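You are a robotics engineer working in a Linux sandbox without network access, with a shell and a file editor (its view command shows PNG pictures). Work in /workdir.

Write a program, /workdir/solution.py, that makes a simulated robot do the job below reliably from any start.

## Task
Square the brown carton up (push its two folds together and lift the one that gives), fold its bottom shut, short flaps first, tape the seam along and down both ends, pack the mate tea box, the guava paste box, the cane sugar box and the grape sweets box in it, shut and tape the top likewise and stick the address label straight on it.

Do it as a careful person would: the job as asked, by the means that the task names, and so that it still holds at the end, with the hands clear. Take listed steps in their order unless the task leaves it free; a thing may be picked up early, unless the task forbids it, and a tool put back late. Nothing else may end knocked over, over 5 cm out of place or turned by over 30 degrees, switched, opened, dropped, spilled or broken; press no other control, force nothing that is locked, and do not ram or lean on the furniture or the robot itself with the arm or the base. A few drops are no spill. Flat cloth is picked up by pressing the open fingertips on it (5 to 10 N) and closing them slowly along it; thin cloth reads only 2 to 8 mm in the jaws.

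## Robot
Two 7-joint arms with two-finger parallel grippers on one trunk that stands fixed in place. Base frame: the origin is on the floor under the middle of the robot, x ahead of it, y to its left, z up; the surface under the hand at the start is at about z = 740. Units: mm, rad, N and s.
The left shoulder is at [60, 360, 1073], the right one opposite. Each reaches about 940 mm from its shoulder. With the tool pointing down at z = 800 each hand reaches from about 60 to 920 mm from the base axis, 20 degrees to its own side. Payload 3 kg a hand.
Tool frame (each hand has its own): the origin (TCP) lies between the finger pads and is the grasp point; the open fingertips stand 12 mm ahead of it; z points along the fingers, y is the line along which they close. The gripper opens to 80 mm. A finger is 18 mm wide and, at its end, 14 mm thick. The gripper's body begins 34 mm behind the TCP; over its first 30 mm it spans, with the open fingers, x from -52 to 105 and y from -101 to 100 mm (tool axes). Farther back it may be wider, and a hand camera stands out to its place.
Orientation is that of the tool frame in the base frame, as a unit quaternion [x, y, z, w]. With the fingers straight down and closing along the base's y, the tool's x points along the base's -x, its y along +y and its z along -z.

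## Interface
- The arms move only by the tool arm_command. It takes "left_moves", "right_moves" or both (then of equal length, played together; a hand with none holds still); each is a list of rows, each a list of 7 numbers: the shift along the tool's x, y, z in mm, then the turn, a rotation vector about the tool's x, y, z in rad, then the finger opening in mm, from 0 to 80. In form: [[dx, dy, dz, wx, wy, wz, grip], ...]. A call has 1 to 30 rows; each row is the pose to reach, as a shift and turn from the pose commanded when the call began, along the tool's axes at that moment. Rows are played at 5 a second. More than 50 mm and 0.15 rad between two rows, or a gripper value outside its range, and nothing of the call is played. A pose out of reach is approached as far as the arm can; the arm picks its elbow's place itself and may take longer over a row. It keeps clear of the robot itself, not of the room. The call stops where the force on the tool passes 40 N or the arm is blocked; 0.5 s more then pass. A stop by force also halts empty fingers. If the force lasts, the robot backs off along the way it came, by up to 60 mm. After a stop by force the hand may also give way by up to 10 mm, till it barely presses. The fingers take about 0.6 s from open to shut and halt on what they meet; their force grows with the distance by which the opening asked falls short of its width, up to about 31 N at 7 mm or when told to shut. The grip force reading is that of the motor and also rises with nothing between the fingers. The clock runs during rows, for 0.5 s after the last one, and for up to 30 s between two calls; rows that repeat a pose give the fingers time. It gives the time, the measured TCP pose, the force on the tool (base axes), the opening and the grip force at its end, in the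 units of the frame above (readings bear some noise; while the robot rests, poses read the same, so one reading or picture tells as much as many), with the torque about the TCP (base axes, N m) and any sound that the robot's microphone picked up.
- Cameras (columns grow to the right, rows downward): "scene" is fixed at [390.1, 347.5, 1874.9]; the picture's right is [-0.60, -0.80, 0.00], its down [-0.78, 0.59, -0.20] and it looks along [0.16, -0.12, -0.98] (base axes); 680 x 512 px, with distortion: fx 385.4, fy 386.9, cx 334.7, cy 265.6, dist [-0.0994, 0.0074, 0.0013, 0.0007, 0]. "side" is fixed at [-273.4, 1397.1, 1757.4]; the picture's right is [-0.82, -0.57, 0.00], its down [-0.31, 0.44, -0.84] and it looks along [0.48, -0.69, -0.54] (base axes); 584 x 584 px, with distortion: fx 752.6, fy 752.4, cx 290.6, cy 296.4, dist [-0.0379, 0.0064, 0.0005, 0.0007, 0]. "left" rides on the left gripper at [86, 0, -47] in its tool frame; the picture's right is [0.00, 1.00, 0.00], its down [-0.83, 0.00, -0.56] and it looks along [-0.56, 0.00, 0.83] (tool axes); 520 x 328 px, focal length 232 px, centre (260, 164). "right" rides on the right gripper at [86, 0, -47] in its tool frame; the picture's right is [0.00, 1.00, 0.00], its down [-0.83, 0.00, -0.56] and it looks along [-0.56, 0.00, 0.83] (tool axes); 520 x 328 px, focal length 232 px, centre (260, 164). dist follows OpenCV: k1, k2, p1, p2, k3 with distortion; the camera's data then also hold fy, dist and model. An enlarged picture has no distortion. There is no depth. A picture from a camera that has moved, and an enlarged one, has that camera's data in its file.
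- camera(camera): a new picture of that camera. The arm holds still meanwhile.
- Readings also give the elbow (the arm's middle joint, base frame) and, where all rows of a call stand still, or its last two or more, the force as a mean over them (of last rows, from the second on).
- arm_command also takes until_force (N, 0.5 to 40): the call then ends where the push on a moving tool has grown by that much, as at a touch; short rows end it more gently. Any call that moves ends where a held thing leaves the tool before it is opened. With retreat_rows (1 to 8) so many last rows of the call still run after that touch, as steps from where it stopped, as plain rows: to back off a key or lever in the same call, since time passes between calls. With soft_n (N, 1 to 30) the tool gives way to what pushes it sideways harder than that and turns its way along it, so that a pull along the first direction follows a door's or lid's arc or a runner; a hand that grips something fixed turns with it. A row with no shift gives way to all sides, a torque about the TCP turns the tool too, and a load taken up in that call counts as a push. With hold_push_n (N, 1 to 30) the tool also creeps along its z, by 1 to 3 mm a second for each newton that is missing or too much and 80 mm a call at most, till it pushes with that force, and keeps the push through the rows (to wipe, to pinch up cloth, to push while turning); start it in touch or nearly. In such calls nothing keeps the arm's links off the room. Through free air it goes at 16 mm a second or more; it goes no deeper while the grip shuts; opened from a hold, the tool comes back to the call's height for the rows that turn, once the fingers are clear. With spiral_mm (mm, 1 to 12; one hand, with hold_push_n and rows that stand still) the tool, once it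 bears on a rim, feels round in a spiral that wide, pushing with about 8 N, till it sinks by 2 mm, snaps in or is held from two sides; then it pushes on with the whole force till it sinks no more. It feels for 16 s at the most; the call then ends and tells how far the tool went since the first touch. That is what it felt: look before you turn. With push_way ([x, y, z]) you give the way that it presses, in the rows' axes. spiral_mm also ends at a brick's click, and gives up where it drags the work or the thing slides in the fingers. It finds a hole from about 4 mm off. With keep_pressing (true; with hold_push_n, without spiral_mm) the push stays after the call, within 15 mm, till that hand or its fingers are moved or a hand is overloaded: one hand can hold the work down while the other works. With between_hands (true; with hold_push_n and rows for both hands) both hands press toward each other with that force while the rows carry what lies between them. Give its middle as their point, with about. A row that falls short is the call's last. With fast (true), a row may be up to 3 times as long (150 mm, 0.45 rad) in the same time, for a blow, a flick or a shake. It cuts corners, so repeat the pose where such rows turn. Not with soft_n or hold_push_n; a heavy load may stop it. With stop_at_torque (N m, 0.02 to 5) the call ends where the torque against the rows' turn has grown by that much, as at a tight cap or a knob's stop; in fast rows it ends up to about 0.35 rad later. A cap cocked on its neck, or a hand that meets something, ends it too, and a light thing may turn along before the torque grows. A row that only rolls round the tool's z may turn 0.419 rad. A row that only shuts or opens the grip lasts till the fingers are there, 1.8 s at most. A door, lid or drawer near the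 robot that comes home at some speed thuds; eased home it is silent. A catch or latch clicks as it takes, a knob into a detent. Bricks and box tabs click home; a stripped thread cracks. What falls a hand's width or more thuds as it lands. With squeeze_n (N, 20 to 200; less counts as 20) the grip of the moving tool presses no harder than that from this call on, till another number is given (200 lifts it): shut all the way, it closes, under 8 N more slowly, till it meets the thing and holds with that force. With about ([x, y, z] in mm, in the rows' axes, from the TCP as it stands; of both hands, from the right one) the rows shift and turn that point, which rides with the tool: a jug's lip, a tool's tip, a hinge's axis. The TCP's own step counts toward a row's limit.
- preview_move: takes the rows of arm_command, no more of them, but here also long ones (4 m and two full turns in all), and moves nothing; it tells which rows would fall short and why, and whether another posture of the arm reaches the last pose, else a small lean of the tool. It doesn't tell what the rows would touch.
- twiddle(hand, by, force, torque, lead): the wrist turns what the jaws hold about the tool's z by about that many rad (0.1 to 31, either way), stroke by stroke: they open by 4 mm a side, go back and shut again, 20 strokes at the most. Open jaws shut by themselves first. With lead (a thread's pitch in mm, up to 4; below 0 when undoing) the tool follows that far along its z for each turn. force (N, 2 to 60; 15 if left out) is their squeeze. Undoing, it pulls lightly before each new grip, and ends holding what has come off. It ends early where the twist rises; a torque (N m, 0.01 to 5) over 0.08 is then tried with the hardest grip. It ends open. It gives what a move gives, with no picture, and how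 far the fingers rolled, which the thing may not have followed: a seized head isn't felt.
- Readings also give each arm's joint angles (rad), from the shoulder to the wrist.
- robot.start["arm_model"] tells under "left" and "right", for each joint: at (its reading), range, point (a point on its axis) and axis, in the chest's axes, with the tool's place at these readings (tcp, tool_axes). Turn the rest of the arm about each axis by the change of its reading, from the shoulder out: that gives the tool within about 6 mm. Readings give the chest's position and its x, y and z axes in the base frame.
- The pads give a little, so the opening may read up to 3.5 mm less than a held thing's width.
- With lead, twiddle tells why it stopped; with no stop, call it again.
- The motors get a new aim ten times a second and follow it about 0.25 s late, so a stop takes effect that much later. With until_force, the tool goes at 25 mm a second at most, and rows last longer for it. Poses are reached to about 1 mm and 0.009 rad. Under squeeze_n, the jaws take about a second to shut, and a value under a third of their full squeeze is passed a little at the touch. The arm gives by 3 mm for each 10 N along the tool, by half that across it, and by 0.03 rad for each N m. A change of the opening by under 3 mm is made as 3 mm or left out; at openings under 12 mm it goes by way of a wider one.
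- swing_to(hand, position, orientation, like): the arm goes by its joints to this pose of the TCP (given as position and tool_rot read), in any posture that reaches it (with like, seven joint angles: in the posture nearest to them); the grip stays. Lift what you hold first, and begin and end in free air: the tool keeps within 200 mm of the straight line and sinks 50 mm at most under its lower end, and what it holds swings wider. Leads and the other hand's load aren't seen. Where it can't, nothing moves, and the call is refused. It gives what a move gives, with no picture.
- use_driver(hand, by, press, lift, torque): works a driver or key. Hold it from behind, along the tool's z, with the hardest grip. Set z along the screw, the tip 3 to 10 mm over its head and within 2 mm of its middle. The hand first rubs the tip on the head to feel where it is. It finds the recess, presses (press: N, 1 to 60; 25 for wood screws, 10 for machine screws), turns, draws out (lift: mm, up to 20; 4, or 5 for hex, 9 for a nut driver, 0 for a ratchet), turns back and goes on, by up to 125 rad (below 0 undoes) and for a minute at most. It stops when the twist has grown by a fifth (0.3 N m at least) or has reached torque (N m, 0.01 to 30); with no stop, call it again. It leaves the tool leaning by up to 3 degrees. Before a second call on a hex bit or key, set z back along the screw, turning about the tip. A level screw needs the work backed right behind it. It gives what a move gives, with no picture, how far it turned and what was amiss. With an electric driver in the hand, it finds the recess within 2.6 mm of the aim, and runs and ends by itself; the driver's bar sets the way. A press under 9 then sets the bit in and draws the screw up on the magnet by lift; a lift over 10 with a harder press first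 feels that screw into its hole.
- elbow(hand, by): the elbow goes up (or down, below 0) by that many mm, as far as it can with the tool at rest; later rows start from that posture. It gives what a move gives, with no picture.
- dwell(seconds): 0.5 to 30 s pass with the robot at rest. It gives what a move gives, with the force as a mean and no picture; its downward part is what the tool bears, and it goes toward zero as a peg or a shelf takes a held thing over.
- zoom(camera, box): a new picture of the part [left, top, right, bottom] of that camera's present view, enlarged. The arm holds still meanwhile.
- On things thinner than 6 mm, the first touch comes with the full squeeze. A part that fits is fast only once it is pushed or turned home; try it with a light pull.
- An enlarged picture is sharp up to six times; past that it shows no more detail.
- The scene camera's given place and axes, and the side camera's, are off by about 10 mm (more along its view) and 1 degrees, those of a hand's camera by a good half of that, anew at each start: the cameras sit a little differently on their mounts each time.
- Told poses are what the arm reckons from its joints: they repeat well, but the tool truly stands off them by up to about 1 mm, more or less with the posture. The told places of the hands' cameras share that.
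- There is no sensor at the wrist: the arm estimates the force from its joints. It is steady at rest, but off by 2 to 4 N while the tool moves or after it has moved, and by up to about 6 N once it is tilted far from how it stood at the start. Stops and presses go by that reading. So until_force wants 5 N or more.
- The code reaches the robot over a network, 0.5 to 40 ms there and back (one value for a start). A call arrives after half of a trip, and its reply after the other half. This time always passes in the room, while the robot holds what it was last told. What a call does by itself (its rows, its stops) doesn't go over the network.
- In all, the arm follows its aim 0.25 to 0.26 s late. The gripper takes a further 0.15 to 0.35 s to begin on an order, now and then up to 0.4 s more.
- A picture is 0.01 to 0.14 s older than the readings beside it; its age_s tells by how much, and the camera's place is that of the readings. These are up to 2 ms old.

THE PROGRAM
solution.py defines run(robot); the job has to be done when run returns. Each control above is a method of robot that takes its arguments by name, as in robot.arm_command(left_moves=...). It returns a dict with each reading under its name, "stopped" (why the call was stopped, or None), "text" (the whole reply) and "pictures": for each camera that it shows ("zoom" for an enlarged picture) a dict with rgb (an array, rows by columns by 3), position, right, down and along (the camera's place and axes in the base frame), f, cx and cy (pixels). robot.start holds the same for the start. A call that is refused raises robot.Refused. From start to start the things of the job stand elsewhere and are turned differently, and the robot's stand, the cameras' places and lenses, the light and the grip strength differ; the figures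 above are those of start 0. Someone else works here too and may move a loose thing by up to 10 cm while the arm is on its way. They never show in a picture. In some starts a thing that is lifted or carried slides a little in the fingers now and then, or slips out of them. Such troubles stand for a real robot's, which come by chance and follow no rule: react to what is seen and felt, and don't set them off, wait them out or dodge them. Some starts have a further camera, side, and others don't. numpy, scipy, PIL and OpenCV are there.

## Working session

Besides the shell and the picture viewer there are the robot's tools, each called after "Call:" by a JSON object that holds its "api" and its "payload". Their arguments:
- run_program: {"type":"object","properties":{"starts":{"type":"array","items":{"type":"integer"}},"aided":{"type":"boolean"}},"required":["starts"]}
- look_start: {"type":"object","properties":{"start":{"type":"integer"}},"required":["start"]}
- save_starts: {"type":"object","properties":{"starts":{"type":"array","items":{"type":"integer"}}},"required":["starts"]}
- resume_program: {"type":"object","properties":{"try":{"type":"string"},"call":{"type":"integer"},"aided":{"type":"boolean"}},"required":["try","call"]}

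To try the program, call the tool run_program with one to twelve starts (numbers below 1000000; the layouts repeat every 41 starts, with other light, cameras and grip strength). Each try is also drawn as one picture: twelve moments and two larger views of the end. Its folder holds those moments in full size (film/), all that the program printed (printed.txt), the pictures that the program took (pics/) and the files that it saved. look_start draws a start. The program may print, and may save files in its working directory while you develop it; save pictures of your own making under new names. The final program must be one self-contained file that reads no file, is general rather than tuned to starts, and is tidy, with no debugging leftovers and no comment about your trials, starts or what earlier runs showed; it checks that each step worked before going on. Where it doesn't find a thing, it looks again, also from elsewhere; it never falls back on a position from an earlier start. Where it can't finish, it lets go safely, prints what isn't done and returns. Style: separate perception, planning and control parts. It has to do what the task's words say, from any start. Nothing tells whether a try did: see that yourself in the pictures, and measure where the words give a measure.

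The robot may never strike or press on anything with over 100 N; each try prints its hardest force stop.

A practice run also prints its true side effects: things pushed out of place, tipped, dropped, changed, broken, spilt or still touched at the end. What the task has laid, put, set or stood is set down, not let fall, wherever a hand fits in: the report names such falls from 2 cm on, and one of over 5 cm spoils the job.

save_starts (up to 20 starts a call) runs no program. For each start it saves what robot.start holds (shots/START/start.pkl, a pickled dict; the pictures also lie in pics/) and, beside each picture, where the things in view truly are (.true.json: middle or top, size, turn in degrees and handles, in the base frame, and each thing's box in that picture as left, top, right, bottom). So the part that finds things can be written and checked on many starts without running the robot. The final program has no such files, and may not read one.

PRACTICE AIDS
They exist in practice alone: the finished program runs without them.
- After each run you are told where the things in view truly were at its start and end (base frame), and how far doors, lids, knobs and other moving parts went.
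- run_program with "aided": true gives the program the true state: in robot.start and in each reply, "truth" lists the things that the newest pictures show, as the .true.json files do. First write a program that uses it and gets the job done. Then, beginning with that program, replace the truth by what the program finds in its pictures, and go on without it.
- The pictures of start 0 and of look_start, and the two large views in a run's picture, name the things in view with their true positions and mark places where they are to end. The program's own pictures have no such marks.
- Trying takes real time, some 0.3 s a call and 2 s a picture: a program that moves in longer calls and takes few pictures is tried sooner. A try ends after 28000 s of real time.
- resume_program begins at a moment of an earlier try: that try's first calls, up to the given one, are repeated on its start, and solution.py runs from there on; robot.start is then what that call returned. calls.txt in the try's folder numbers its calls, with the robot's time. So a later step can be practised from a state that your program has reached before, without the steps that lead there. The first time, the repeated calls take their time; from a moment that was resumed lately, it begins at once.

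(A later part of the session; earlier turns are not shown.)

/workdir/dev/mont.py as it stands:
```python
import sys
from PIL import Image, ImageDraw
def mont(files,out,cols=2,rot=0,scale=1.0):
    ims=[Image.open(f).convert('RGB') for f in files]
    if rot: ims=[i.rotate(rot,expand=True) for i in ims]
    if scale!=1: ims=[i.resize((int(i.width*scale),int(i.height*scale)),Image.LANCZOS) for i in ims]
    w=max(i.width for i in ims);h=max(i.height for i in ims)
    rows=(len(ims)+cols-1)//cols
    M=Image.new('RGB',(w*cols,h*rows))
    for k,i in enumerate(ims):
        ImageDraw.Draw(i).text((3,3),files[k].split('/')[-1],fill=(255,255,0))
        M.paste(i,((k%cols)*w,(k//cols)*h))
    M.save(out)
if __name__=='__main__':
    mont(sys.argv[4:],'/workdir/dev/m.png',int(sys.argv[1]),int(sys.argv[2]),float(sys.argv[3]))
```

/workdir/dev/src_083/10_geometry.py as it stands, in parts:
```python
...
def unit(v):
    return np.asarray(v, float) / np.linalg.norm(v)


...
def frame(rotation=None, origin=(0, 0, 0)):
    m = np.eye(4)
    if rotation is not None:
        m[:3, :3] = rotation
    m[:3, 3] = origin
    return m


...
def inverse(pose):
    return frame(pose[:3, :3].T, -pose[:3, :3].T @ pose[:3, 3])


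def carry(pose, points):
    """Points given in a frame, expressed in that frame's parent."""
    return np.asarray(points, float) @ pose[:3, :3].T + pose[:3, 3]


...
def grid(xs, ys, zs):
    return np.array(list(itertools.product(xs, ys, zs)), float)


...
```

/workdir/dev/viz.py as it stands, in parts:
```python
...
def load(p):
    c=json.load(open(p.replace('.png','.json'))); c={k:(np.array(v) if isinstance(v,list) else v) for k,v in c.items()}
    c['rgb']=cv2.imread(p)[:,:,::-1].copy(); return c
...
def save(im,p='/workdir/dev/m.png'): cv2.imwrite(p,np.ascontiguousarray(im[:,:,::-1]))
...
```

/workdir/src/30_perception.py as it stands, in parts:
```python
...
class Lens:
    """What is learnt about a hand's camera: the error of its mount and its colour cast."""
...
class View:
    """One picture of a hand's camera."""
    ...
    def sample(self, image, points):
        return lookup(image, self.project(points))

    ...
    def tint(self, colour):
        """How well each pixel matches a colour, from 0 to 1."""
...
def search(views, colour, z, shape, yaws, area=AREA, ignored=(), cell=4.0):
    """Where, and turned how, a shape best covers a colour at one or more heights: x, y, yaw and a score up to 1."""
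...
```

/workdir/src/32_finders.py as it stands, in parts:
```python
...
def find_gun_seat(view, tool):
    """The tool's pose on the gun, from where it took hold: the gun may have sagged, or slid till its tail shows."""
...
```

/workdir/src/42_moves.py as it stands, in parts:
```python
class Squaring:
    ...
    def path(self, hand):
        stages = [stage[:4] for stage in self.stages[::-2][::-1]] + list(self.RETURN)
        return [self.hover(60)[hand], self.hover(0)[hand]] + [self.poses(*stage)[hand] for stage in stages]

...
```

```bash
cd /workdir; grep -n -i -A14 "^GUN_\|^def gun_shape\|^def gun_red_shape" src/20_shapes.py | head -90; sed -n '/^def taping_pose/,/^def can_tape/p' src/4*.py; sed -n '/^def holding_pose/,/^def /p' src/4*.py;  sed -n '/^def gun_angles/,/^def /p' src/4*.py
```

```text
20:GUN_HEIGHT = 58.0
21:GUN_ROLLER = vec(235, -33, 0)
22:GUN_ROLL = vec(129.5, 26, 0)
23:GUN_TAIL = -60.0
24:GUN_HANDLE_WIDTH = 22.0
25:GUN_GRIP = frame(pointing_down(180), (59, 0, 2))     # the tool on the handle
26-
27-# The label's frame: x from its free end toward the feeder.
28-LABEL = (114.0, 76.0, 0.4)
29-LABEL_HEIGHT = 75.0
30-
31-TIP = 10.0                       # from the tool's origin to the fingertips
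32-FINGER = vec(18, 14)             # width and thickness at the tip
33-
34-
35-def block(size, centre=(0, 0, 0)):
36-    ring = vec((-1, -1, 0), (1, -1, 0), (1, 1, 0), (-1, 1, 0))
37-    return np.stack([ring - Z, ring + Z]) * np.asarray(size) / 2 + centre
38-
39-
--
81:def gun_shape():
82-    return [span((GUN_TAIL, 70), (-11, 11), (-15, 15)), drum(55, 50, GUN_ROLL),
83-            span((70, 247), (-46, 0), (-GUN_HEIGHT / 2, GUN_HEIGHT / 2))]
84-
85-
86:def gun_red_shape():
87-    return [span((GUN_TAIL, 71), (-11, 11), (-14, 14)), drum(37, 1, GUN_ROLL + 27 * Z, 24)]
88-
89-
90-def feeder_shape():
91-    return [span((-34, 86), (-59, 59), (-LABEL_HEIGHT, 0)), block(LABEL)]
92-
93-
94-def own_shape(name):
95-    """The shape of a loose thing in its own frame."""
96-    return gun_shape() if name == 'gun' else feeder_shape() if name == 'label' else [block(BOXES[name][1])]
97-
98-
99-def finger_shape(opening):
100-    """Both fingers, in the tool's frame."""
def taping_pose(carton, along, height, slant):
    """The gun's roller over the seam, at a height from the shut flaps; it leads the hand by `slant`."""
    forward = vec(0, sin(slant), -cos(slant))
    rotation = np.c_[forward, np.cross(-X, forward), -X]
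    roller = vec(0, along, carton.crease + 2 + height)
    return carton.ground @ frame(rotation, roller - rotation @ GUN_ROLLER) @ GUN_GRIP


def taping_course(carton):
    """The main poses of the taping."""
    end = HALF_LONG
    stations = ((-end - 40, -20, 32), (-end - 20, -45, 32), (-end, 17, 15), (end - 9, 8, -20),
                (end + 16, 6, -75), (end + 2, -48, -75), (end + 30, 60, -50), (0, 70, -20))
    return [taping_pose(carton, *station) for station in stations]


SQUEEZING_OPENING = 36


def squeezing_poses(rotations, point, pose, gap):
    """Both hands against the end walls of a carton with that frame, at a point given for the left one."""
    return {hand: pose @ touching(rotations[hand], point * (1, side, 1), side * Y, SQUEEZING_OPENING, gap)
            for hand, side in SIDE.items()}


def sliding_hands(pose, gap):
    rotations = {hand: pointing_down(90 * side, 32) for hand, side in SIDE.items()}
    return squeezing_poses(rotations, vec(0, HALF_LONG, DEPTH / 2 - 28), pose, gap + 2)


def tipping_hands(pose, gap):
    rotations = {hand: turn(Y, 62) @ np.c_[-Z, side * X, -side * Y] @ turn(Y, -6) for hand, side in SIDE.items()}
    return squeezing_poses(rotations, vec(28 - HALF_SHORT, HALF_LONG, DEPTH / 2 - 36), pose, gap)


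def plan_tipping(carton):
    """The frames through which the carton is laid on its far wall, and how it then lies."""
    place = carry(carton.ground, (max(12, 585 - carton.frame[0, 3]), 0, 0))
    goal = lying_carton(*place[:2], yaw_of(carton.ground), shut_behind=True)
    own = carry(inverse(carton.frame), outline(carton.shape(), 2))
    end = goal.frame @ frame(turn(Y, 180))
    frames = [blend(carton.frame, end, share) for share in np.linspace(0, 1, 10)]
    return [raised(pose, TABLE + 14 - carry(pose, own)[:, 2].min()) for pose in frames] + [end], goal


PACKING_LEAN = 26.0              # lets the hand's camera pass over the near wall


def box_grasps(name, pose, rolls=(0,)):
    """The grasps across a box, with the hand leaning away from its camera.

    A hand that is rolled to one side reaches farther; the box then comes round between the closing fingers.
    """
    top, fingers = BOXES[name][1][2] / 2, outline(finger_shape(80), 2)
    grasps = [pose @ planar(0, 0, heading) @ frame(pointing_down(0, -lean, roll), (6, 0, top - 3 - abs(roll) / 3))
              for roll in rolls for lean in (PACKING_LEAN, 18) for heading in (0, 180)]
    return [raised(grasp, max(TABLE + 2 - carry(grasp, fingers)[:, 2].min(), 0)) for grasp in grasps]


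def picking_gap(name, grasp, room, carton):
    return room.clearance(hand_points([raised(grasp, rise) for rise in (0, 55, 110)], 80), [name], carton.bulk())


def plan_box_pick(name, box, room, carton, arm, failed=()):
    """The way to a box, and on into the carton if that needs no change of posture; None without room or reach."""
    def rated(grasp):
        pick = [raised(grasp, 55), grasp]
        onward = [at_height(grasp, carton.crease + 150), *reaching_path(carton, 0, TABLE + 50)[::4]]
        gap = picking_gap(name, grasp, room, carton)
        merit = min(gap, 6) / 10 + 2 * grasp[2, 2] - sum(max(apart(grasp, other)) < 5 for other in failed)
        for path, penalty in ((pick + onward, 0), (pick, 0.8)) if gap > 0 else ():
            comfort, track = arm.best_track(path, room, carton.shape())
            links = -np.inf if track is None else arm.link_gap(track[:2], room, carton.shape())
            if links > -5:
                yield merit + comfort + min(links, 15) / 40 - penalty, path

    for roll in (0, 8, 16, 24):
        options = [option for grasp in box_grasps(name, box, {roll, -roll}) for option in rated(grasp)]
        if options:
            return max(options, key=lambda option: option[0])[1]
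    return None


def lies_flat(box):
    return abs(box[2, 2]) > 0.9


def height_of(name, box):
    return np.abs(box[2, :3]) @ BOXES[name][1]


def box_shifts(name, room, carton, arm):
    """The shifts over the table, shortest first, that take a box to a place where it can be grasped."""
    box = room.things[name]
    rim = outline(placed(box, own_shape(name)), 8)
    flat = box if lies_flat(box) else planar(*box[:2, 3], azimuth(box[:3, 2]) + 90, TABLE + BOXES[name][1][2] / 2)
    for shift in sorted(grid(range(-160, 161, 20), range(-160, 161, 20), [0]), key=np.linalg.norm)[1:]:
        gaps = [room.clearance(rim + share * shift, [name], carton.shape()) for share in np.linspace(0, 1, 9)]
        goal = shifted(flat, shift)
        if (min(gaps) > min(gaps[0] - 1, 4) and room.on_table(rim + 1.2 * shift).all()
                and max(picking_gap(name, grasp, room, carton) for grasp in box_grasps(name, goal)) > 15
                and plan_box_pick(name, goal, room, carton, arm)):
            yield shift


def box_pushes(name, room, carton, arm):
    """Ways in which fingertips can make a box fit to be grasped: the normal of the face touched, and their points.

    A box that stands on a narrow face is tipped over, if there is room for that; else it is dragged by its top.
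    """
    box, thickness = room.things[name], BOXES[name][1][2]
    height = height_of(name, box)
    top = box[:3, 3] + height / 2 * Z
    ways = () if lies_flat(box) else (box[:3, 2], -box[:3, 2])
    for ahead in sorted(ways, key=lambda way: way @ (top - (600, 350, 0))):
        edge, axis = top - height * Z + thickness / 2 * ahead, np.cross(Z, ahead)
        fallen = (outline(placed(box, own_shape(name)), 8) - edge) @ turn(axis, 90).T + edge
        if room.clearance(fallen, [name], carton.shape()) > 3 and room.on_table(fallen).all():
            arc = [edge + turn(axis, angle) @ ((height - 9) * Z - thickness * ahead) for angle in range(0, 61, 15)]
            yield -ahead, [arc[0] - 8 * ahead] + arc
    for shift in itertools.islice(box_shifts(name, room, carton, arm), 3):
        yield Z, [top + 4 * Z, top - 2 * Z, top - 2 * Z + shift]


def plan_box_push(name, room, carton, arm):
    """The way of the shut hand for the first push that it has room and reach for."""
    for normal, points in box_pushes(name, room, carton, arm):
        for lean, heading in itertools.product((0, -15, 15, -30, 30, 45), range(0, 360, 30)):
            poses = [touching(pointing_down(heading, lean), point, normal, 0) for point in points]
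            path = [raised(poses[0], 45), *poses, raised(poses[-1], 50)]
            swept = hand_points(densified([raised(poses[0], 120)] + path, 40), 0)
            if (room.clearance(swept, [name], carton.bulk()) > 4 and (normal @ Z or lean == 0)
                    and arm.best_track(path, room, carton.shape())[0] > 0):
                return path
    raise Setback(f'there is no way to get at the {name}')


def box_in_hand(box, grasp):
    """How a box sits in the hand once its sides lie flat against the pads."""
    seen = inverse(grasp) @ box
    across = seen[:3, 1] * np.sign(seen[1, 1])
    return frame(cv2.Rodrigues(np.cross(across, Y))[0]) @ seen


def inside_pose(carton, roll, z):
    """The hand in the carton, which its body all but fills; each degree of roll swings the fingers 1 mm along y."""
    rotation = turn(X, -roll) @ pointing_down(0, -PACKING_LEAN)
    return carton.ground @ planar(0, 0, 180) @ frame(rotation, (18, 67 * rotation[1, 2], z))


def reaching_path(carton, roll, z):
    """The hand's way down into the carton, to a height or till its camera nears the flap."""
    stations = ((0, carton.crease + 150), (0, carton.crease + 60), (0, max(carton.crease - 6, z + 25)),
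                (roll, z + 20), (roll, max(z, TABLE + 41)))
    return [inside_pose(carton, *station) for station in stations]


def packing_path(carton, name, in_hand, roll, floor):
    """The way down that leaves a box standing at the height `floor`."""
    lowest = carry(inside_pose(carton, roll, 0) @ in_hand, corners(BOXES[name][1]))[:, 2].min()
    return reaching_path(carton, roll, floor - lowest)


def nudging_path(carton, end):
    """The shut fingers go down beside a box; opening, they will slide it to that end of the carton."""
    stations = ((-9 * end, TABLE + 85), (-9 * end, TABLE + 75), (-9 * end, TABLE + 45), (0, TABLE + 41))
    return [inside_pose(carton, *station) for station in stations]


def peering_pose(carton, z):
    """The left hand's camera straight over the carton."""
    return carton.ground @ frame(pointing_down(90, -20), (0, -62, z))


LABEL_PITCH = 52.0               # how far the fingers that take the label point down
LABEL_BITE = 11.0
LABEL_OPENING = 30


def label_rotation(camera):
    """Fingers ahead along x and down, one above the other, with the camera to the left (1) or right (-1)."""
    return turn(Y, LABEL_PITCH) @ np.c_[camera * Y, camera * Z, X]


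def peeling_path(label, camera):
    """Hook the lower finger under the label's free end, bend that end up to the fingers' slope, and peel."""
    rotation, third = label_rotation(camera), LABEL[0] / 3
    ahead, up = rotation[:, 2], camera * rotation[:, 1]
    end = vec(-LABEL[0] / 2, 0, 0)
    hook = end + LABEL_BITE * ahead + (LABEL_OPENING / 2 - 4) * up
    pinch = end + third * X - (third - LABEL_BITE) * ahead
    points = [hook - 60 * ahead, hook - 25 * ahead, hook, pinch, pinch + (0, 0, 40), pinch + (-10, 0, 135)]
    return [label @ fingertips(rotation, point) for point in points]


LABEL_PLACE = vec(-32, 0, 0)     # the label's middle on the carton's top


def laying_path(carton, camera):
    """Touch the hanging end of the label down, then lay the rest back along the seam."""
    rotation = turn(Z, 90) @ label_rotation(camera)
    stations = ((170, 190), (47, 150), (47, 100), (46, 80), (68, 58), (82, 39), (88, 26))
    return [carton.ground @ fingertips(rotation, LABEL_PLACE + (0, LABEL[0] / 2 - back, carton.crease + 2 + height))
            for back, height in stations]


def plan_peeling(label, carton, room, arm):
    """The side for the hand's camera and the way to the label, with the way on to the carton if that suits the arm."""
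    options = [(side, peeling_path(label, side) + onward, penalty)
               for side in (1, -1) for onward, penalty in ((laying_path(carton, side), 0), ([], 0.35))]
    return max(options, key=lambda option: arm.best_track(option[1], room)[0] - option[2])[:2]


def taping_yaw(y):
    """How a carton at this y has to be turned for the right arm to reach both of its ends with the gun."""
    return (y - 25) / 9


def can_tape(carton, arm):
def holding_pose(carton, along, lean, height):
    """The left hand astride the seam, its fingertips at a height over the shut flaps."""
    return carton.ground @ fingertips(pointing_down(90, lean), vec(0, along, carton.crease + 2 + height))


def gun_grasp(gun, room, more=()):
def gun_angles(kind, strength):
    """The angle that suits a grip of some strength, then easier ones down to that for a strong grip."""
    weak, strong = GUN_ANGLES[kind]
    wanted = np.interp(strength, (18, 25), (weak, strong))
    return np.linspace(wanted, strong, 1 + int(np.ceil(abs(wanted - strong) / 6)))


def taping_pose(carton, along, height, slant):
```

```bash
cd /workdir; awk '/== 14/,/== 15/' runs/080_start31/log.txt | grep -E "catches|lay_tape/roll|hold_carton|carton \[" | head -22 | cut -c1-250; cat > solution.py <<'E'
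def run(robot):
    s=robot.start
    print([l for l in s['text'].splitlines() if not any(k in l for k in ('elbow','joint','chest','left_moment'))])
    t=s.get('truth') or []
    if isinstance(t,dict): t=t.get('things')
    print([(o['name'],o.get('centre'),o.get('yaw'),o.get('tilt'),o.get('now'),o.get('handles')) for o in t if o['name'] in('brown carton','red tape gun') or 'bottom flap' in o['name']])
    from PIL import Image
    for c,b in (('left',None),('right',None),('side',None),('scene',None)):
        try: Image.fromarray(robot.camera(camera=c)['pictures'][c]['rgb']).save('z_%s.png'%c)
        except Exception as e: print(c,e)
E
```

```text
#416 658s hold_carton/travel L[ 633   87 1130] F[ 0.1  0.7 -0.8] w72 q[-0.2  0.2  0.6  1.8  0.4  1.  -1.3] | C[712  28 802] y-88 t90 w88 bb=90 bt=46 fb=90 ft=46 lb=90 lt=92 rb=90 rt=93 
#417 660s hold_carton/travel L[633  87 936] F[0.5 1.7 0.6] w72 q[-0.2  0.4  0.6  2.   0.3  0.6 -1.4] | C[712  28 802] y-88 t90 w88 bb=90 bt=46 fb=90 ft=46 lb=90 lt=92 rb=90 rt=93 
#418 662s tape/hold_carton L[635  88 883] F[ 0.3  3.1 12.4] w72 | C[712  28 802] y-88 t90 w88 bb=90 bt=85 fb=90 ft=84 lb=90 lt=92 rb=90 rt=93 
#419 663s tape/hold_carton L[635  88 879] F[-2.   3.2 18.5] w71 | C[712  28 802] y-88 t90 w88 bb=90 bt=90 fb=90 ft=90 lb=90 lt=92 rb=90 rt=93 
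   carton [635.7  22.4   1.7] skew 0.2 [89.2 91.6 90.2 90. ] sup 0.91/436 moved [ 0.4 -0.8 -0.2] err[ 0.4 -3.1  0.3] -0.3 | C[712  28 802] y-88 t90 w88 bb=90 bt=90 fb=90 ft=90 lb=90 lt=92 rb=90 rt=93
   carton [635.2  23.2   1.7] skew 0.2 [91.1 91.  90.3 90.2] sup 0.71/741 moved [-0.4  0.8 -0. ] err[ 0.  -2.3  0.3] -0.3 | C[712  28 802] y-88 t90 w88 bb=90 bt=53 fb=90 ft=53 lb=90 lt=92 rb=90 rt=93
#448 700s hold_carton/travel L[ 633   88 1130] F[ 0.6  1.7 -0.6] w71 q[-0.4  0.2  0.8  1.8  0.3  1.  -1.3] | C[712  28 802] y-88 t90 w88 bb=90 bt=53 fb=90 ft=53 lb=90 lt=92 rb=90 rt=93 
#449 702s hold_carton/travel L[634  88 936] F[ 1.5  1.4 -0.1] w71 q[-0.3  0.5  0.7  2.   0.2  0.6 -1.3] | C[712  28 802] y-88 t90 w88 bb=90 bt=53 fb=90 ft=53 lb=90 lt=92 rb=90 rt=93 
#450 704s tape/hold_carton L[635  88 883] F[ 0.4  0.5 10.8] w70 | C[712  28 802] y-88 t90 w88 bb=90 bt=86 fb=90 ft=85 lb=90 lt=92 rb=90 rt=93 
#451 706s tape/hold_carton L[636  88 879] F[-0.6  0.9 19.6] w72 | C[712  28 802] y-88 t90 w88 bb=90 bt=90 fb=90 ft=90 lb=90 lt=92 rb=90 rt=93 
   carton [635.6  22.5   1.7] skew 0.2 [89.  91.5 90.2 90. ] sup 0.92/436 moved [ 0.3 -0.7  0. ] err[ 0.3 -2.9  0.3] -0.3 | C[712  28 802] y-88 t90 w88 bb=90 bt=90 fb=90 ft=90 lb=90 lt=92 rb=90 rt=93
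#473 737s catches/roll R[ 641 -231  946] F[ 1.   1.1 -4.3] w22 | C[712  28 802] y-88 t90 w88 bb=90 bt=82 fb=90 ft=79 lb=90 lt=92 rb=90 rt=93  GUN droop 0 dx 2 dz -1 f32
#475 739s catches/roll R[ 641 -216  945] F[ 1.3 -5.2 -4.1] w22 | C[712  28 802] y-89 t90 w88 bb=90 bt=82 fb=90 ft=79 lb=90 lt=92 rb=90 rt=93  GUN droop 0 dx 1 dz -1 f32 heard: rip
#476 741s catches/roll R[ 641 -212  981] F[ 0.4 -5.  -5.1] w23 | C[712  28 802] y-89 t90 w88 bb=90 bt=82 fb=90 ft=79 lb=90 lt=92 rb=90 rt=93  GUN droop 0 dx 2 dz -1 f32 heard: rip
#477 742s catches/roll R[ 641 -223  984] F[ 1.2  1.2 -5.2] w22 | C[712  28 802] y-89 t90 w88 bb=90 bt=82 fb=90 ft=79 lb=90 lt=92 rb=90 rt=93  GUN droop 0 dx 2 dz -1 f32
#478 747s lay_tape/roll R[ 639 -131 1048] F[ 2.2 -4.6 -4. ] w23 | C[712  28 802] y-89 t90 w88 bb=90 bt=83 fb=90 ft=79 lb=90 lt=92 rb=90 rt=93  GUN droop -0 dx 3 dz -1 f32
#479 749s lay_tape/roll R[ 638 -115 1042] F[ 0.5 -4.7 -4.6] w23 | C[712  28 802] y-89 t90 w88 bb=90 bt=82 fb=90 ft=79 lb=90 lt=92 rb=90 rt=93  GUN droop -0 dx 3 dz -1 f32 heard: rip
#480 752s lay_tape/roll R[ 637  -70 1032] F[ 1.  -7.5 -3.4] w30 | C[712  29 802] y-89 t90 w88 bb=90 bt=82 fb=90 ft=79 lb=90 lt=92 rb=90 rt=93 
#485 762s lay_tape/roll R[ 633   52 1037] F[ 0.2 -2.9 -4.1] w22 | C[707 181 802] y-90 t90 w88 bb=90 bt=53 fb=90 ft=53 lb=90 lt=92 rb=90 rt=93  GUN droop 1 dx 11 dz -2 f32
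#486 766s lay_tape/roll R[ 630  159 1034] F[ 0.1 -2.  -4.3] w22 | C[705 251 802] y-89 t90 w88 bb=90 bt=53 fb=90 ft=52 lb=90 lt=92 rb=90 rt=93  GUN droop 0 dx 12 dz -1 f32
#487 770s lay_tape/roll R[627 251 993] F[ 1.3 -1.9 -2.4] w22 | C[703 272 802] y-87 t90 w88 bb=90 bt=53 fb=90 ft=66 lb=90 lt=92 rb=90 rt=93  GUN droop 0 dx 12 dz -1 f32 heard: snap
#488 774s lay_tape/roll R[631 308 964] F[ 0.4 -0.5  1.8] w22 | C[702 276 802] y-87 t90 w88 bb=90 bt=90 fb=90 ft=63 lb=90 lt=92 rb=90 rt=94 stopped in row 16 (right hand): the force on the tool passed its limit at 47 N (the readings are from after the
```

Call:
{"api": "resume_program", "payload": {"try": "084_start1001", "call": 132, "aided": true}}

```text
start 1001: the program ran to its end; ended at 196 s after 4 calls; force stops 1, the hardest at 41 N; side effects: parcel back bottom is still touched; parcel front bottom is still touched; parcel gun is still touched; picture: runs/089_start1001/film.png
truly, at the start (base frame, mm): brown carton middle [583.0, 137.0, 742.0], turned -69.0 degrees; mate tea box middle [472.0, 337.0, 759.0], turned -120.0 degrees; brown carton inside top [532.0, 117.0, 818.0], turned -69.0 degrees; guava paste box middle [569.0, 475.0, 757.0], turned -3.0 degrees; cane sugar box middle [706.0, 371.0, 755.0], turned -81.0 degrees; grape sweets box middle [587.0, 372.0, 756.0], turned -127.0 degrees; address label middle [547.0, -380.0, 815.0], turned -103.0 degrees; brown carton back wall middle [638.0, -3.0, 751.0], turned to 178.0 degrees (shut 90.0, open 0.0); brown carton back top flap middle [730.0, 33.0, 751.0], turned to 0.0 degrees (shut 90.0, open 0.0); brown carton back bottom flap middle [546.0, -39.0, 751.0], turned to 0.0 degrees (shut 90.0, open 0.0); red tape gun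 middle [699.0, -218.0, 769.0], turned -3.0 degrees; brown carton front top flap middle [675.0, 173.0, 742.0], turned to 0.0 degrees (shut 90.0, open 0.0); brown carton left wall middle [571.0, 170.0, 748.0], turned to 2.0 degrees (shut 90.0, open 0.0); brown carton front bottom flap middle [491.0, 101.0, 742.0], turned to 0.0 degrees (shut 90.0, open 0.0); brown carton left top flap middle [659.0, 204.0, 748.0], turned to 0.0 degrees (shut 90.0, open 0.0); brown carton left bottom flap middle [482.0, 135.0, 748.0], turned to 0.0 degrees (shut 90.0, open 0.0)
truly, at the end (base frame, mm): brown carton middle [502.0, 23.0, 876.0], turned -92.0 degrees; mate tea box middle [472.0, 337.0, 759.0], turned -120.0 degrees; brown carton inside top [579.0, 20.0, 931.0], turned -92.0 degrees; guava paste box middle [569.0, 475.0, 757.0], turned -3.0 degrees; cane sugar box middle [706.0, 371.0, 755.0], turned -81.0 degrees; grape sweets box middle [587.0, 372.0, 756.0], turned -127.0 degrees; address label middle [547.0, -380.0, 815.0], turned -103.0 degrees; brown carton left bottom flap middle [580.0, 91.0, 932.0], turned to 91.4 degrees (shut 90.0, open 0.0); brown carton front bottom flap middle [540.0, 21.0, 937.0], turned to 90.3 degrees (shut 90.0, open 0.0); brown carton back bottom flap middle [617.0, 12.0, 937.0], turned to 90.5 degrees (shut 90.0, open 0.0); brown carton left wall middle [583.0, 129.0, 876.0], turned to 87.6 degrees (shut 90.0, open 0.0); red tape gun middle [574.0, -103.0, 1062.0], turned 90.0 degrees; brown carton back wall middle [656.0, 11.0, 876.0], turned to 92.4 degrees (shut 90.0, open 0.0); brown carton left top flap middle [583.0, 129.0, 782.0], turned to 0.0 degrees (shut 90.0, open 0.0); brown carton right wall middle [575.0, -95.0, 876.0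], turned to 87.6 degrees (shut 90.0, open 0.0); brown carton front top flap middle [503.0, 23.0, 778.0], turned to 0.6 degrees (shut 90.0, open 0.0)
truly, parts that move: brown carton back wall turns from 90 (shut) to 0 (open) degrees: 178 at the start, 45 to 178 on the way, 92.4 at the end; brown carton back top flap turns from 90 (shut) to 0 (open) degrees: 0 at the start, 0 to 2.1 on the way, 1.5 at the end; brown carton back bottom flap turns from 90 (shut) to 0 (open) degrees: 0 at the start, -2.4 to 90.5 on the way, 90.5 at the end; brown carton front top flap turns from 90 (shut) to 0 (open) degrees: 0 at the start, -0.3 to 1.8 on the way, 0.6 at the end; brown carton left wall turns from 90 (shut) to 0 (open) degrees: 2 at the start, 2 to 135 on the way, 87.6 at the end; brown carton front bottom flap turns from 90 (shut) to 0 (open) degrees: 0 at the start, 0 to 90.4 on the way, 90.3 at the end; brown carton left top flap turns from 90 (shut) to 0 (open) degrees: 0 at the start, 0 to 0 on the way, 0 at the end; brown carton left bottom flap turns from 90 (shut) to 0 (open) degrees: 0 at the start, 0 to 147.1 on the way, 91.4 at the end
['clock: 195.6', 'left_position: [582.1, 81.2, 953.6]', 'left_tool_rot: [0.7, 0.68, -0.156, 0.151]', 'left_contact_force: [-1.5, -1.4, 5.6]', 'left_grip_width: 71.5', 'left_grip_force: 0.0', 'right_position: [573.1, -116.0, 1142.2]', 'right_tool_rot: [0.685, -0.042, 0.727, -0.008]', 'right_contact_force: [1.1, 2.1, 7.0]', 'right_moment: [0.37, 0.22, -0.36]', 'right_grip_width: 28.6', 'right_grip_force: 30.2', 'stops so far: 1, the hardest at 41 N', 'stopped in row 3 (right hand): the force on the tool passed its limit at 41 N (the readings are from after the stop); the commanded pose is now the measured one']
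[('brown carton', [502.0, 23.0, 876.0], -92.0, 90, None, None), ('brown carton left bottom flap', [580.0, 91.0, 932.0], None, None, 91.4, [[602.0, 59.0, 932.0]]), ('brown carton front bottom flap', [540.0, 21.0, 937.0], None, None, 90.4, [[572.0, 56.0, 937.0]]), ('brown carton back bottom flap', [617.0, 12.0, 937.0], None, None, 90.5, [[586.0, -22.0, 937.0]]), ('red tape gun', [574.0, -103.0, 1063.0], 90.0, 90, None, [[574.0, -122.0, 1156.0]])]
```

```bash
cd /workdir; cat > dev/t34.py <<'E'
import glob,re,sys,collections
hist=collections.defaultdict(collections.Counter); stops=[]; jumps=[]
for f in sorted(glob.glob('/workdir/runs/0[6-9]*_start*/log.txt')):
    run=f.split('/')[3]
    if int(run[:3])<63: continue
    L=[l.rstrip() for l in open(f)]
    phase=None; last=None
    for i,l in enumerate(L):
        if 'angle right end' in l: phase='top'
        if 'angle left end' in l: phase='left'
        m=re.search(r'GUN droop (\S+) dx (\S+) dz (\S+) f(\d+)',l)
        if m:
            dx=float(m[2])
            if last is not None and abs(dx-last)>5: jumps.append((run,l.split()[0],l.split()[2],last,dx,m[1]))
            last=dx
        elif 'take_gun/grip' in l or 'put_gun_back/grip' in l: last=None
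        if '/roll' in l:
            k='catch' if 'catches' in l else phase
            w=int(re.search(r'\] w(\d+)',l)[1]); hist[k][w]+=1
            if 'stopped' in l: stops.append((run,k,l[:60],l[l.index('stopped'):][:75]))
            if w>=26: print(run,k,l[:70],m and m[0])
for k,h in hist.items(): print(k,sorted(h.items()))
for s in stops: print(*s)
for j in jumps: print(*j)
E
python3 dev/t34.py
```

```text
066_start2 catch #147 210s catches/roll R[ 572 -279  974] F[-0.3 -0.8  3.6] w27 | C[502 GUN droop -2 dx 110 dz -3 f20
066_start2 catch #148 212s catches/roll R[ 573 -261  973] F[ 0.  -1.6  2.5] w27 | C[502 GUN droop -3 dx 110 dz -2 f20
066_start2 catch #149 214s catches/roll R[ 573 -255 1008] F[-1.   4.8 -6.1] w28 | C[502 GUN droop -3 dx 111 dz -3 f20
066_start2 catch #150 216s catches/roll R[ 572 -269 1009] F[-0.9  5.2 -5.4] w28 | C[502 GUN droop -3 dx 111 dz -3 f20
080_start31 top #480 752s lay_tape/roll R[ 637  -70 1032] F[ 1.  -7.5 -3.4] w30 | C[71 None
catch [(22, 352), (23, 88), (24, 11), (25, 5), (27, 2), (28, 2)]
top [(22, 795), (23, 2), (30, 1)]
left [(22, 437), (23, 113), (24, 13)]
080_start31 top #488 774s lay_tape/roll R[631 308 964] F[ 0.4 -0.5  1.8] w22 stopped in row 16 (right hand): the force on the tool passed its limit at 4
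080_start31 left #490 777s lay_tape/roll R[631 311 964] F[2.3 0.4 2.5] w22 |  stopped in row 2 (right hand): the force on the tool passed its limit at 52
080_start31 left #491 780s lay_tape/roll R[632 311 964] F[1.3 0.1 1.7] w22 |  stopped in row 10 (right hand): the force on the tool passed its limit at 4
080_start31 left #492 784s lay_tape/roll R[632 312 964] F[ 1.3 -0.5  4.3] w22 stopped in row 19 (right hand): the force on the tool passed its limit at 4
066_start2 #147 catches/roll -3.0 110.0 -2
066_start2 #191 take_gun/grip 114.0 0.0 -0
080_start31 #481 lay_tape/release_carton 3.0 12.0 1
```

```bash
cd /workdir; sed -n '/^def find_gun_seat/,/^def /p' src/32_finders.py; d=runs/084_start1001/pics; python3 dev/mont.py 4 0 0.9 $d/148_right.png $d/150_right.png $d/176_right.png $d/187_right.png; sed -n 143,165p runs/084_start1001/calls.txt | tr '\n' ';'; echo; for n in 148 150 176 187; do cat $d/${n}_right.json; echo; done
```

```text
def find_gun_seat(view, tool):
    """The tool's pose on the gun, from where it took hold: the gun may have sagged, or slid till its tail shows."""
    def handle(values):
        return placed(tool @ frame(turn(Y, values[0]), (0, *values[1:])) @ inverse(GUN_GRIP), gun_red_shape()[:1])

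    along = np.arange(-4, 70, 2)
    red = view.sample(view.tint('red'), carry(tool, grid(along, [0], [-12]))) > 0.5
    if not red[-8:].any():
        return frame(origin=(GUN_GRIP[0, 3] - GUN_TAIL - along[red].max(initial=4), 0, 0))
    found = fit([view], 'red', handle, (0, 0, 0), (5, 2, 3), (24, 14, 8, 5, 3))
    return frame(turn(Y, -found.values[0] if found.support > 0.3 else 0))


def is_taped(views, carton):
143 224.3 s preview_move;144 227.7 s arm_command;145 229.6 s arm_command;146 231.7 s arm_command;147 233.0 s arm_command;148 233.0 s camera;149 234.9 s arm_command;150 236.8 s arm_command;151 238.1 s arm_command;152 239.8 s arm_command;153 241.7 s arm_command;154 241.8 s preview_move;155 245.1 s arm_command;156 251.2 s arm_command;157 251.2 s camera;158 251.4 s preview_move;159 256.8 s arm_command;160 262.1 s arm_command;161 265.3 s arm_command;162 268.4 s arm_command;163 270.0 s arm_command;164 271.3 s arm_command;165 273.6 s arm_command;
{"position": [516.6, -301.4, 1123.6], "right": [-0.0352, -0.8456, -0.5327], "down": [-0.5454, 0.4628, -0.6987], "along": [0.8375, 0.2659, -0.4775], "f": 231.8, "cx": 260.0, "cy": 164.0, "age_s": 0.025}
{"position": [515.6, -280.8, 1097.6], "right": [-0.03, -0.8488, -0.5279], "down": [-0.5261, 0.4626, -0.7136], "along": [0.8499, 0.2563, -0.4604], "f": 231.8, "cx": 260.0, "cy": 164.0, "age_s": 0.025}
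{"position": [542.5, 389.8, 1013.9], "right": [-0.0066, -0.2407, 0.9705], "down": [-0.5748, -0.7933, -0.2007], "along": [0.8183, -0.5592, -0.1331], "f": 231.8, "cx": 260.0, "cy": 164.0, "age_s": 0.03}
{"position": [531.2, 78.7, 1259.9], "right": [-0.0346, -0.9319, 0.3609], "down": [-0.5573, -0.2818, -0.781], "along": [0.8296, -0.2281, -0.5096], "f": 231.8, "cx": 260.0, "cy": 164.0, "age_s": 0.034}
```

View /workdir/dev/m.png

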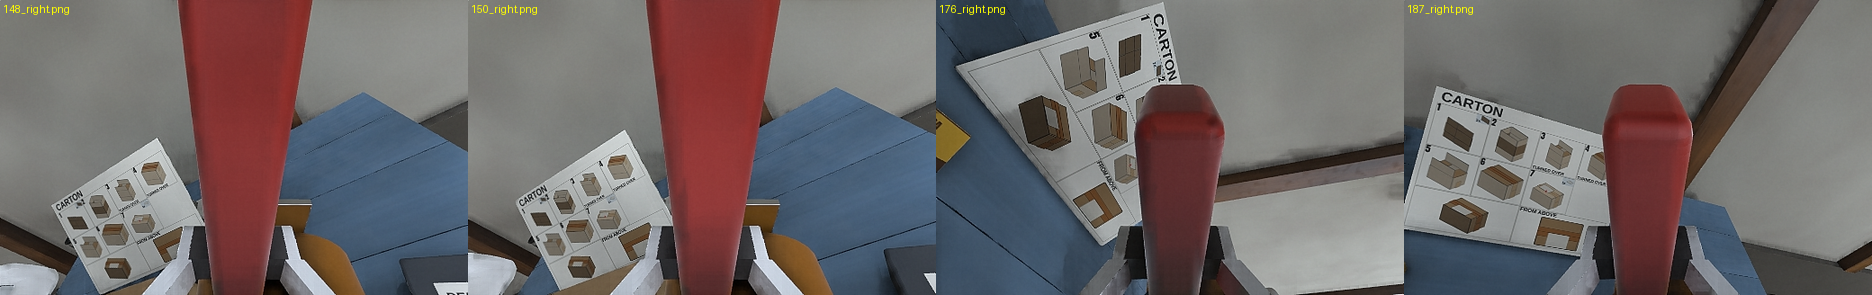

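```bash
cd /workdir; grep -h -B2 -A1 "seat \[ *[1-9]" runs/0*_start*/log.txt | cut -c1-210 | head -40; grep -c "seat \[ *[1-9]" runs/0*_start*/log.txt | grep -v ":0"; sed -n '/^class View/,/^def learn_colour/p' src/30_perception.py
```

```text
#282 409s lay_tape/bring R[ 516 -312 1051] F[-1.8  1.7 -6.4] w22 q[ 0.6 -0.4 -0.4  2.9 -2.6  1.1  0.1] | C[501 -31 876] y-100 t90 w89 bb=90 fb=90 lb=95 rb=91  GUN droop -1 dx -2 dz 0 f43
#283 cam right
   seat [69.  0.  0.] 0.0
#284 410s withdraw_gun/release_carton L[ 586   23 1015] F[1.5 1.7 0.1] w72 | C[500 -30 876] y-100 t90 w89 bb=53 fb=53 lb=95 rb=91  GUN droop -1 dx -1 dz 1 f43
runs/079_start28/log.txt:1
class View:
    """One picture of a hand's camera."""

    def __init__(self, picture, tool, opening, lens):
        self.lens = lens
        self.told = frame(np.c_[picture['right'], picture['down'], picture['along']], picture['position'])
        self.focal, self.centre = picture['f'], vec(picture['cx'], picture['cy']) - 0.5
        self.rgb = np.asarray(picture['rgb'], np.float32)
        self.logs = np.log(cv2.GaussianBlur(self.rgb, (0, 0), 0.8) + 6)
        self.chroma, self.brightness = chroma_of(self.logs), self.logs[..., 1]
        self.tints = {}
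        fingers = self.silhouette(placed(tool, finger_shape(opening)))
        self.clear = 1 - cv2.dilate(fingers, np.ones((31, 31), np.uint8)).astype(np.float32)

    @property
    def pose(self):
        return self.told @ self.lens.correction()

    def project(self, points):
        """Pixel positions; points behind the camera land far outside the picture."""
        local = carry(inverse(self.pose), points)
        uv = self.centre + self.focal * local[..., :2] / np.maximum(local[..., 2:], 1)
        return np.where(local[..., 2:] > 12, uv, -9999.0)

    def sample(self, image, points):
        return lookup(image, self.project(points))

    def silhouette(self, shape, scale=1):
        mask = np.zeros(np.multiply(self.rgb.shape[:2], scale), np.uint8)
        for prism in shape:
            uv = self.project(edge_points(prism, 9)).reshape(-1, 2)
            uv = (uv[uv[:, 0] > -9999] + 0.5) * scale - 0.5
            if len(uv) > 2:
                cv2.fillConvexPoly(mask, cv2.convexHull(np.round(uv * 8).astype(np.int32)), 1, shift=3)
        return mask

    def tint(self, colour):
        """How well each pixel matches a colour, from 0 to 1."""
        if colour not in self.tints:
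            chroma = chroma_of(self.lens.balanced(self.logs))
            if colour == 'other':
                match = 1 - self.tint('table')
            elif colour == 'white':
                level = np.median(self.brightness[self.tint('table') > 0.5]) if self.tint('table').max() > 0.5 else 4.5
                match = np.clip((self.brightness - level) / 0.3 - 0.7, 0, 1) * (np.hypot(*chroma.T).T < 0.15)
            else:
                full = np.linalg.norm(COLOURS[colour])
                hue = unit(COLOURS[colour])
                strength, off = chroma @ hue, np.abs(chroma @ vec(-hue[1], hue[0]))
                match = (np.clip((strength - min(0.35 * full, 0.2)) / 0.09, 0, 1)
                         * np.clip((0.06 + 0.3 * strength - off) / 0.07, 0, 1))
                if colour == 'brown':
                    match *= np.clip((0.75 - strength) / 0.1, 0, 1)
            self.tints[colour] = match.astype(np.float32)
        return self.tints[colour]

    def adapt(self, points):
        """Tell colours anew, as they look in the dim inside of the carton that these points fill."""
        chroma = chroma_of(np.log(cv2.GaussianBlur(self.rgb, (0, 0), 1.5) + 3))
        chroma -= np.median(self.sample(chroma, points), axis=0)
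        nearest = np.argmin([np.linalg.norm(chroma - colour, axis=-1) for colour in DIM_COLOURS.values()], axis=0)
        for index, colour in enumerate(DIM_COLOURS):
            self.tints[colour] = np.float32(nearest == index)
            self.tints[colour + ' and white'] = np.maximum(self.tints[colour], self.tints['white'])


def learn_colour_cast(views):
```

```bash
cd /workdir; cat dev/ld.py; sed -n '/^class Lens/,/^class View/p' src/30_perception.py; cat > dev/t35.py <<'E'
import glob,json,sys,pickle,zlib,os
src=''.join(open(f).read() for f in sorted(glob.glob('/workdir/src/*.py')))
exec(src)
from PIL import Image
CAM=frame(np.c_[(0,1,0),unit(vec(-.83,0,-.56)),unit(vec(-.56,0,.83))],(86,0,-47))
out=[]
for d in sorted(glob.glob('/workdir/runs/0[6-9]*_start*')):
    if int(d.split('/')[-1][:3])<68: continue
    lens=Lens()
    if os.path.exists(d+'/states.pkl'):
        S=pickle.load(open(d+'/states.pkl','rb')); k=max(S)
        s=pickle.loads(zlib.decompress(S[k])); lens.error,lens.cast=s['lenses']['right']
    for f in sorted(glob.glob(d+'/pics/*_right.json')):
        j=json.load(open(f))
        if 'along' not in j: continue
        told=frame(np.c_[j['right'],j['down'],j['along']],j['position']); tool=told@inverse(CAM)
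        if tool[0,2]<0.9 or tool[2,3]<900: continue
        rgb=np.asarray(Image.open(f[:-4]+'png').convert('RGB'))
        c=rgb[230:260,250:270].reshape(-1,3).mean(0)
        v=View(dict(j,rgb=rgb),tool,22,lens)
        along=np.arange(-4,86,2)
        red=v.sample(v.tint('red'),carry(tool,grid(along,[0],[13])))>0.5
        old=find_gun_seat(v,tool)
        out.append((f,old[0,3],along[red].max(initial=-9),''.join('#' if r else '.' for r in red)))
pickle.dump(out,open('/workdir/dev/seats.pkl','wb'))
print(len(out))
for f,o,t,s in out:
    if o>0 or t<84 or '.' in s[20:]: print(f[14:-11],o,t,s)
E
python3 dev/t35.py | head -120
```

```text
import glob,pickle,sys,time
sys.path.insert(0,'/workdir/dev')
exec(''.join(open(f).read() for f in sorted(glob.glob('/workdir/src/*.py'))))
from viz import hcat,vcat,save
np.set_printoptions(precision=1,suppress=True,linewidth=200)
import zlib
def state(run,k):
    S=pickle.loads(zlib.decompress(pickle.load(open(glob.glob('/workdir/runs/%s*/states.pkl'%run)[0],'rb'))[k]))
    room=Room(); vars(room).update(S['room']); m=S['model']
    chest=frame(np.transpose(m['chest axes']),m['chest position'])
    return S,room,S['carton'] and Carton(**S['carton']),{h:Arm(m['arm_model'][h],chest,SIDE[h]) for h in HANDS}
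class Lens:
    """What is learnt about a hand's camera: the error of its mount and its colour cast."""
    error: np.ndarray = field(default_factory=lambda: np.zeros(6))
    cast: np.ndarray = field(default_factory=lambda: np.zeros(2))

    def correction(self):
        return frame(cv2.Rodrigues(np.radians(self.error[3:]))[0], self.error[:3])

    def balanced(self, logs):
        """The logarithms of colours without the cast; what is overexposed stays white."""
        gains = np.insert(self.cast, 1, 0).astype(np.float32)
        return np.minimum(logs - gains, np.float32(np.log(261)) - gains.max())


def chroma_of(logs):
    return logs[..., [0, 2]] - logs[..., [1]]


class View:
463
075_start23/pics/164 0.0 82 ############################################.
075_start23/pics/166 0.0 82 ############################################.
075_start23/pics/190 0.0 82 ############################################.
075_start23/pics/201 0.0 82 ############################################.
075_start23/pics/484 0.0 82 ############################################.
075_start23/pics/486 0.0 82 ############################################.
075_start23/pics/508 0.0 82 ############################################.
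075_start23/pics/517 0.0 82 ############################################.
075_start25/pics/148 0.0 78 ##########################################...
075_start25/pics/150 0.0 78 ##########################################...
075_start25/pics/175 0.0 78 ##########################################...
075_start25/pics/186 0.0 78 ##########################################...
075_start25/pics/468 0.0 78 ##########################################...
075_start25/pics/470 0.0 78 ##########################################...
075_start25/pics/492 0.0 78 ##########################################...
075_start25/pics/502 0.0 78 ##########################################...
079_start28/pics/321 69.0 52 #############################................
079_start29/pics/226 0.0 80 ###########################################..
079_start29/pics/228 0.0 80 ###########################################..
079_start29/pics/252 0.0 80 ###########################################..
079_start29/pics/262 0.0 80 ###########################################..
079_start32/pics/165 0.0 82 ############################################.
079_start32/pics/167 0.0 82 ############################################.
079_start32/pics/191 0.0 82 ############################################.
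079_start32/pics/201 0.0 82 ############################################.
079_start32/pics/476 0.0 82 ############################################.
079_start32/pics/479 0.0 82 ############################################.
079_start32/pics/501 0.0 82 ############################################.
079_start32/pics/510 0.0 82 ############################################.
079_start34/pics/148 0.0 82 ############################################.
079_start34/pics/150 0.0 82 ############################################.
079_start34/pics/175 0.0 82 ############################################.
079_start34/pics/185 0.0 82 ############################################.
079_start34/pics/506 0.0 82 ############################################.
079_start34/pics/508 0.0 82 ############################################.
079_start34/pics/530 0.0 82 ############################################.
079_start34/pics/539 0.0 82 ############################################.
080_start26/pics/148 0.0 82 ############################################.
080_start26/pics/150 0.0 82 ############################################.
080_start26/pics/175 0.0 82 ############################################.
080_start26/pics/186 0.0 82 ############################################.
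080_start26/pics/455 0.0 82 ############################################.
080_start26/pics/457 0.0 82 ############################################.
080_start26/pics/480 0.0 82 ############################################.
080_start26/pics/489 0.0 82 ############################################.
080_start29/pics/164 0.0 80 ###########################################..
080_start29/pics/166 0.0 80 ###########################################..
080_start29/pics/190 0.0 80 ###########################################..
080_start29/pics/200 0.0 80 ###########################################..
080_start29/pics/498 0.0 80 ###########################################..
080_start29/pics/500 0.0 80 ###########################################..
080_start29/pics/522 0.0 80 ###########################################..
080_start29/pics/532 0.0 80 ###########################################..
080_start35/pics/166 0.0 82 ############################################.
080_start35/pics/169 0.0 82 ############################################.
080_start35/pics/194 0.0 82 ############################################.
080_start35/pics/204 0.0 82 ############################################.
080_start35/pics/495 0.0 82 ############################################.
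080_start35/pics/498 0.0 82 ############################################.
080_start35/pics/521 0.0 82 ############################################.
080_start35/pics/530 0.0 82 ############################################.
080_start40/pics/167 0.0 82 ############################################.
080_start40/pics/170 0.0 82 ############################################.
080_start40/pics/196 0.0 82 ############################################.
080_start40/pics/206 0.0 82 ############################################.
080_start40/pics/477 0.0 82 ############################################.
080_start40/pics/480 0.0 82 ############################################.
080_start40/pics/503 0.0 82 ############################################.
080_start40/pics/512 0.0 82 ############################################.
080_start41/pics/148 0.0 82 ############################################.
080_start41/pics/150 0.0 82 ############################################.
080_start41/pics/175 0.0 82 ############################################.
080_start41/pics/185 0.0 82 ############################################.
080_start41/pics/468 0.0 82 ############################################.
080_start41/pics/470 0.0 82 ############################################.
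080_start41/pics/492 0.0 82 ############################################.
080_start41/pics/501 0.0 82 ############################################.
080_start47/pics/184 0.0 82 ############################################.
080_start47/pics/186 0.0 82 ############################################.
080_start47/pics/210 0.0 82 ############################################.
080_start47/pics/220 0.0 82 ############################################.
080_start47/pics/541 0.0 82 ############################################.
080_start47/pics/543 0.0 82 ############################################.
080_start47/pics/565 0.0 82 ############################################.
080_start47/pics/575 0.0 82 ############################################.
080_start68/pics/168 0.0 82 ############################################.
080_start68/pics/171 0.0 82 ############################################.
080_start68/pics/197 0.0 82 ############################################.
080_start68/pics/207 0.0 82 ############################################.
080_start68/pics/476 0.0 82 ############################################.
080_start68/pics/479 0.0 82 ############################################.
080_start68/pics/503 0.0 82 ############################################.
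080_start68/pics/512 0.0 82 ############################################.
081_start167/pics/148 0.0 82 ############################################.
081_start167/pics/150 0.0 82 ############################################.
081_start167/pics/175 0.0 82 ############################################.
081_start167/pics/186 0.0 82 ############################################.
081_start167/pics/471 0.0 82 ############################################.
081_start167/pics/474 0.0 82 ############################################.
081_start167/pics/496 0.0 82 ############################################.
081_start167/pics/505 0.0 82 ############################################.
081_start168/pics/149 0.0 74 ########################################.....
081_start168/pics/152 0.0 74 ########################################.....
081_start168/pics/178 0.0 74 ########################################.....
081_start168/pics/189 0.0 74 ########################################.....
081_start168/pics/507 0.0 74 ########################################.....
081_start168/pics/510 0.0 74 ########################################.....
081_start168/pics/533 0.0 74 ########################################.....
081_start168/pics/542 0.0 74 ########################################.....
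081_start31/pics/150 0.0 82 ############################################.
081_start31/pics/152 0.0 82 ############################################.
081_start31/pics/176 0.0 82 ############################################.
081_start31/pics/187 0.0 82 ############################################.
081_start31/pics/457 0.0 82 ############################################.
081_start31/pics/459 0.0 82 ############################################.
081_start31/pics/481 0.0 82 ############################################.
081_start31/pics/490 0.0 82 ############################################.
084_start1001/pics/176 0.0 66 ####################################.........
084_start1001/pics/187 0.0 66 ####################################.........
```

```bash
cd /workdir; python3 - <<'E'
import pickle
for f,o,t,s in pickle.load(open('dev/seats.pkl','rb')):
    if o>0 or t<74 or '.' in s[20:38]: print(f[14:-11],o,t,s)
E
sed -n '/^def lookup/,/^def /p' src/*.py | head -20; ls runs/066_start2/pics | tr '\n' ' ' | cut -c1-900; python3 dev/mont.py 3 0 1 runs/079_start28/pics/321_right.png runs/081_start168/pics/149_right.png runs/079_start28/pics/323_right.png 2>&1 | tail -1; ls runs/079_start28/pics | grep -A6 321_right.png
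```

```text
079_start28/pics/321 69.0 52 #############################................
084_start1001/pics/176 0.0 66 ####################################.........
084_start1001/pics/187 0.0 66 ####################################.........
084_start1009/pics/467 69.0 24 ###############..............................
084_start1009/pics/474 69.0 24 ###############..............................
089_start1001/pics/160 69.0 24 ###############..............................
def lookup(image, uv, outside=0.0):
    """Interpolated values of an image at pixel positions of any shape."""
    flat = uv.reshape(-1, 2).astype(np.float32)
    padded = np.resize(flat, (-(-len(flat) // 512), 512, 2))
    values = cv2.remap(image, padded, None, cv2.INTER_LINEAR, borderValue=(outside,) * 3)
    return values.reshape(-1, *image.shape[2:])[:len(flat)].reshape(uv.shape[:-1] + image.shape[2:])


def plane_points(z, cell, area=AREA):
000_left.json 000_left.png 000_right.json 000_right.png 000_scene.json 000_scene.png 000_side.json 000_side.png 003_left.json 003_left.png 004_right.json 004_right.png 007_left.json 007_left.png 008_right.json 008_right.png 010_left.json 010_left.png 011_right.json 011_right.png 014_left.json 014_left.png 015_right.json 015_right.png 017_left.json 017_left.png 018_right.json 018_right.png 023_left.json 023_left.png 024_right.json 024_right.png 029_left.json 029_left.png 030_right.json 030_right.png 035_left.json 035_left.png 036_right.json 036_right.png 068_left.json 068_left.png 069_right.json 069_right.png 077_left.json 077_left.png 078_right.json 078_right.png 086_left.json 086_left.png 087_right.json 087_right.png 095_left.json 095_left.png 096_right.json 096_right.png 109_left.json 109_left.png 110_right.json 110_right.png 116_left.json 116_left.png 117_right.json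 117_right.png 128_
FileNotFoundError: [Errno 2] No such file or directory: 'runs/079_start28/pics/323_right.png'
321_right.png
```

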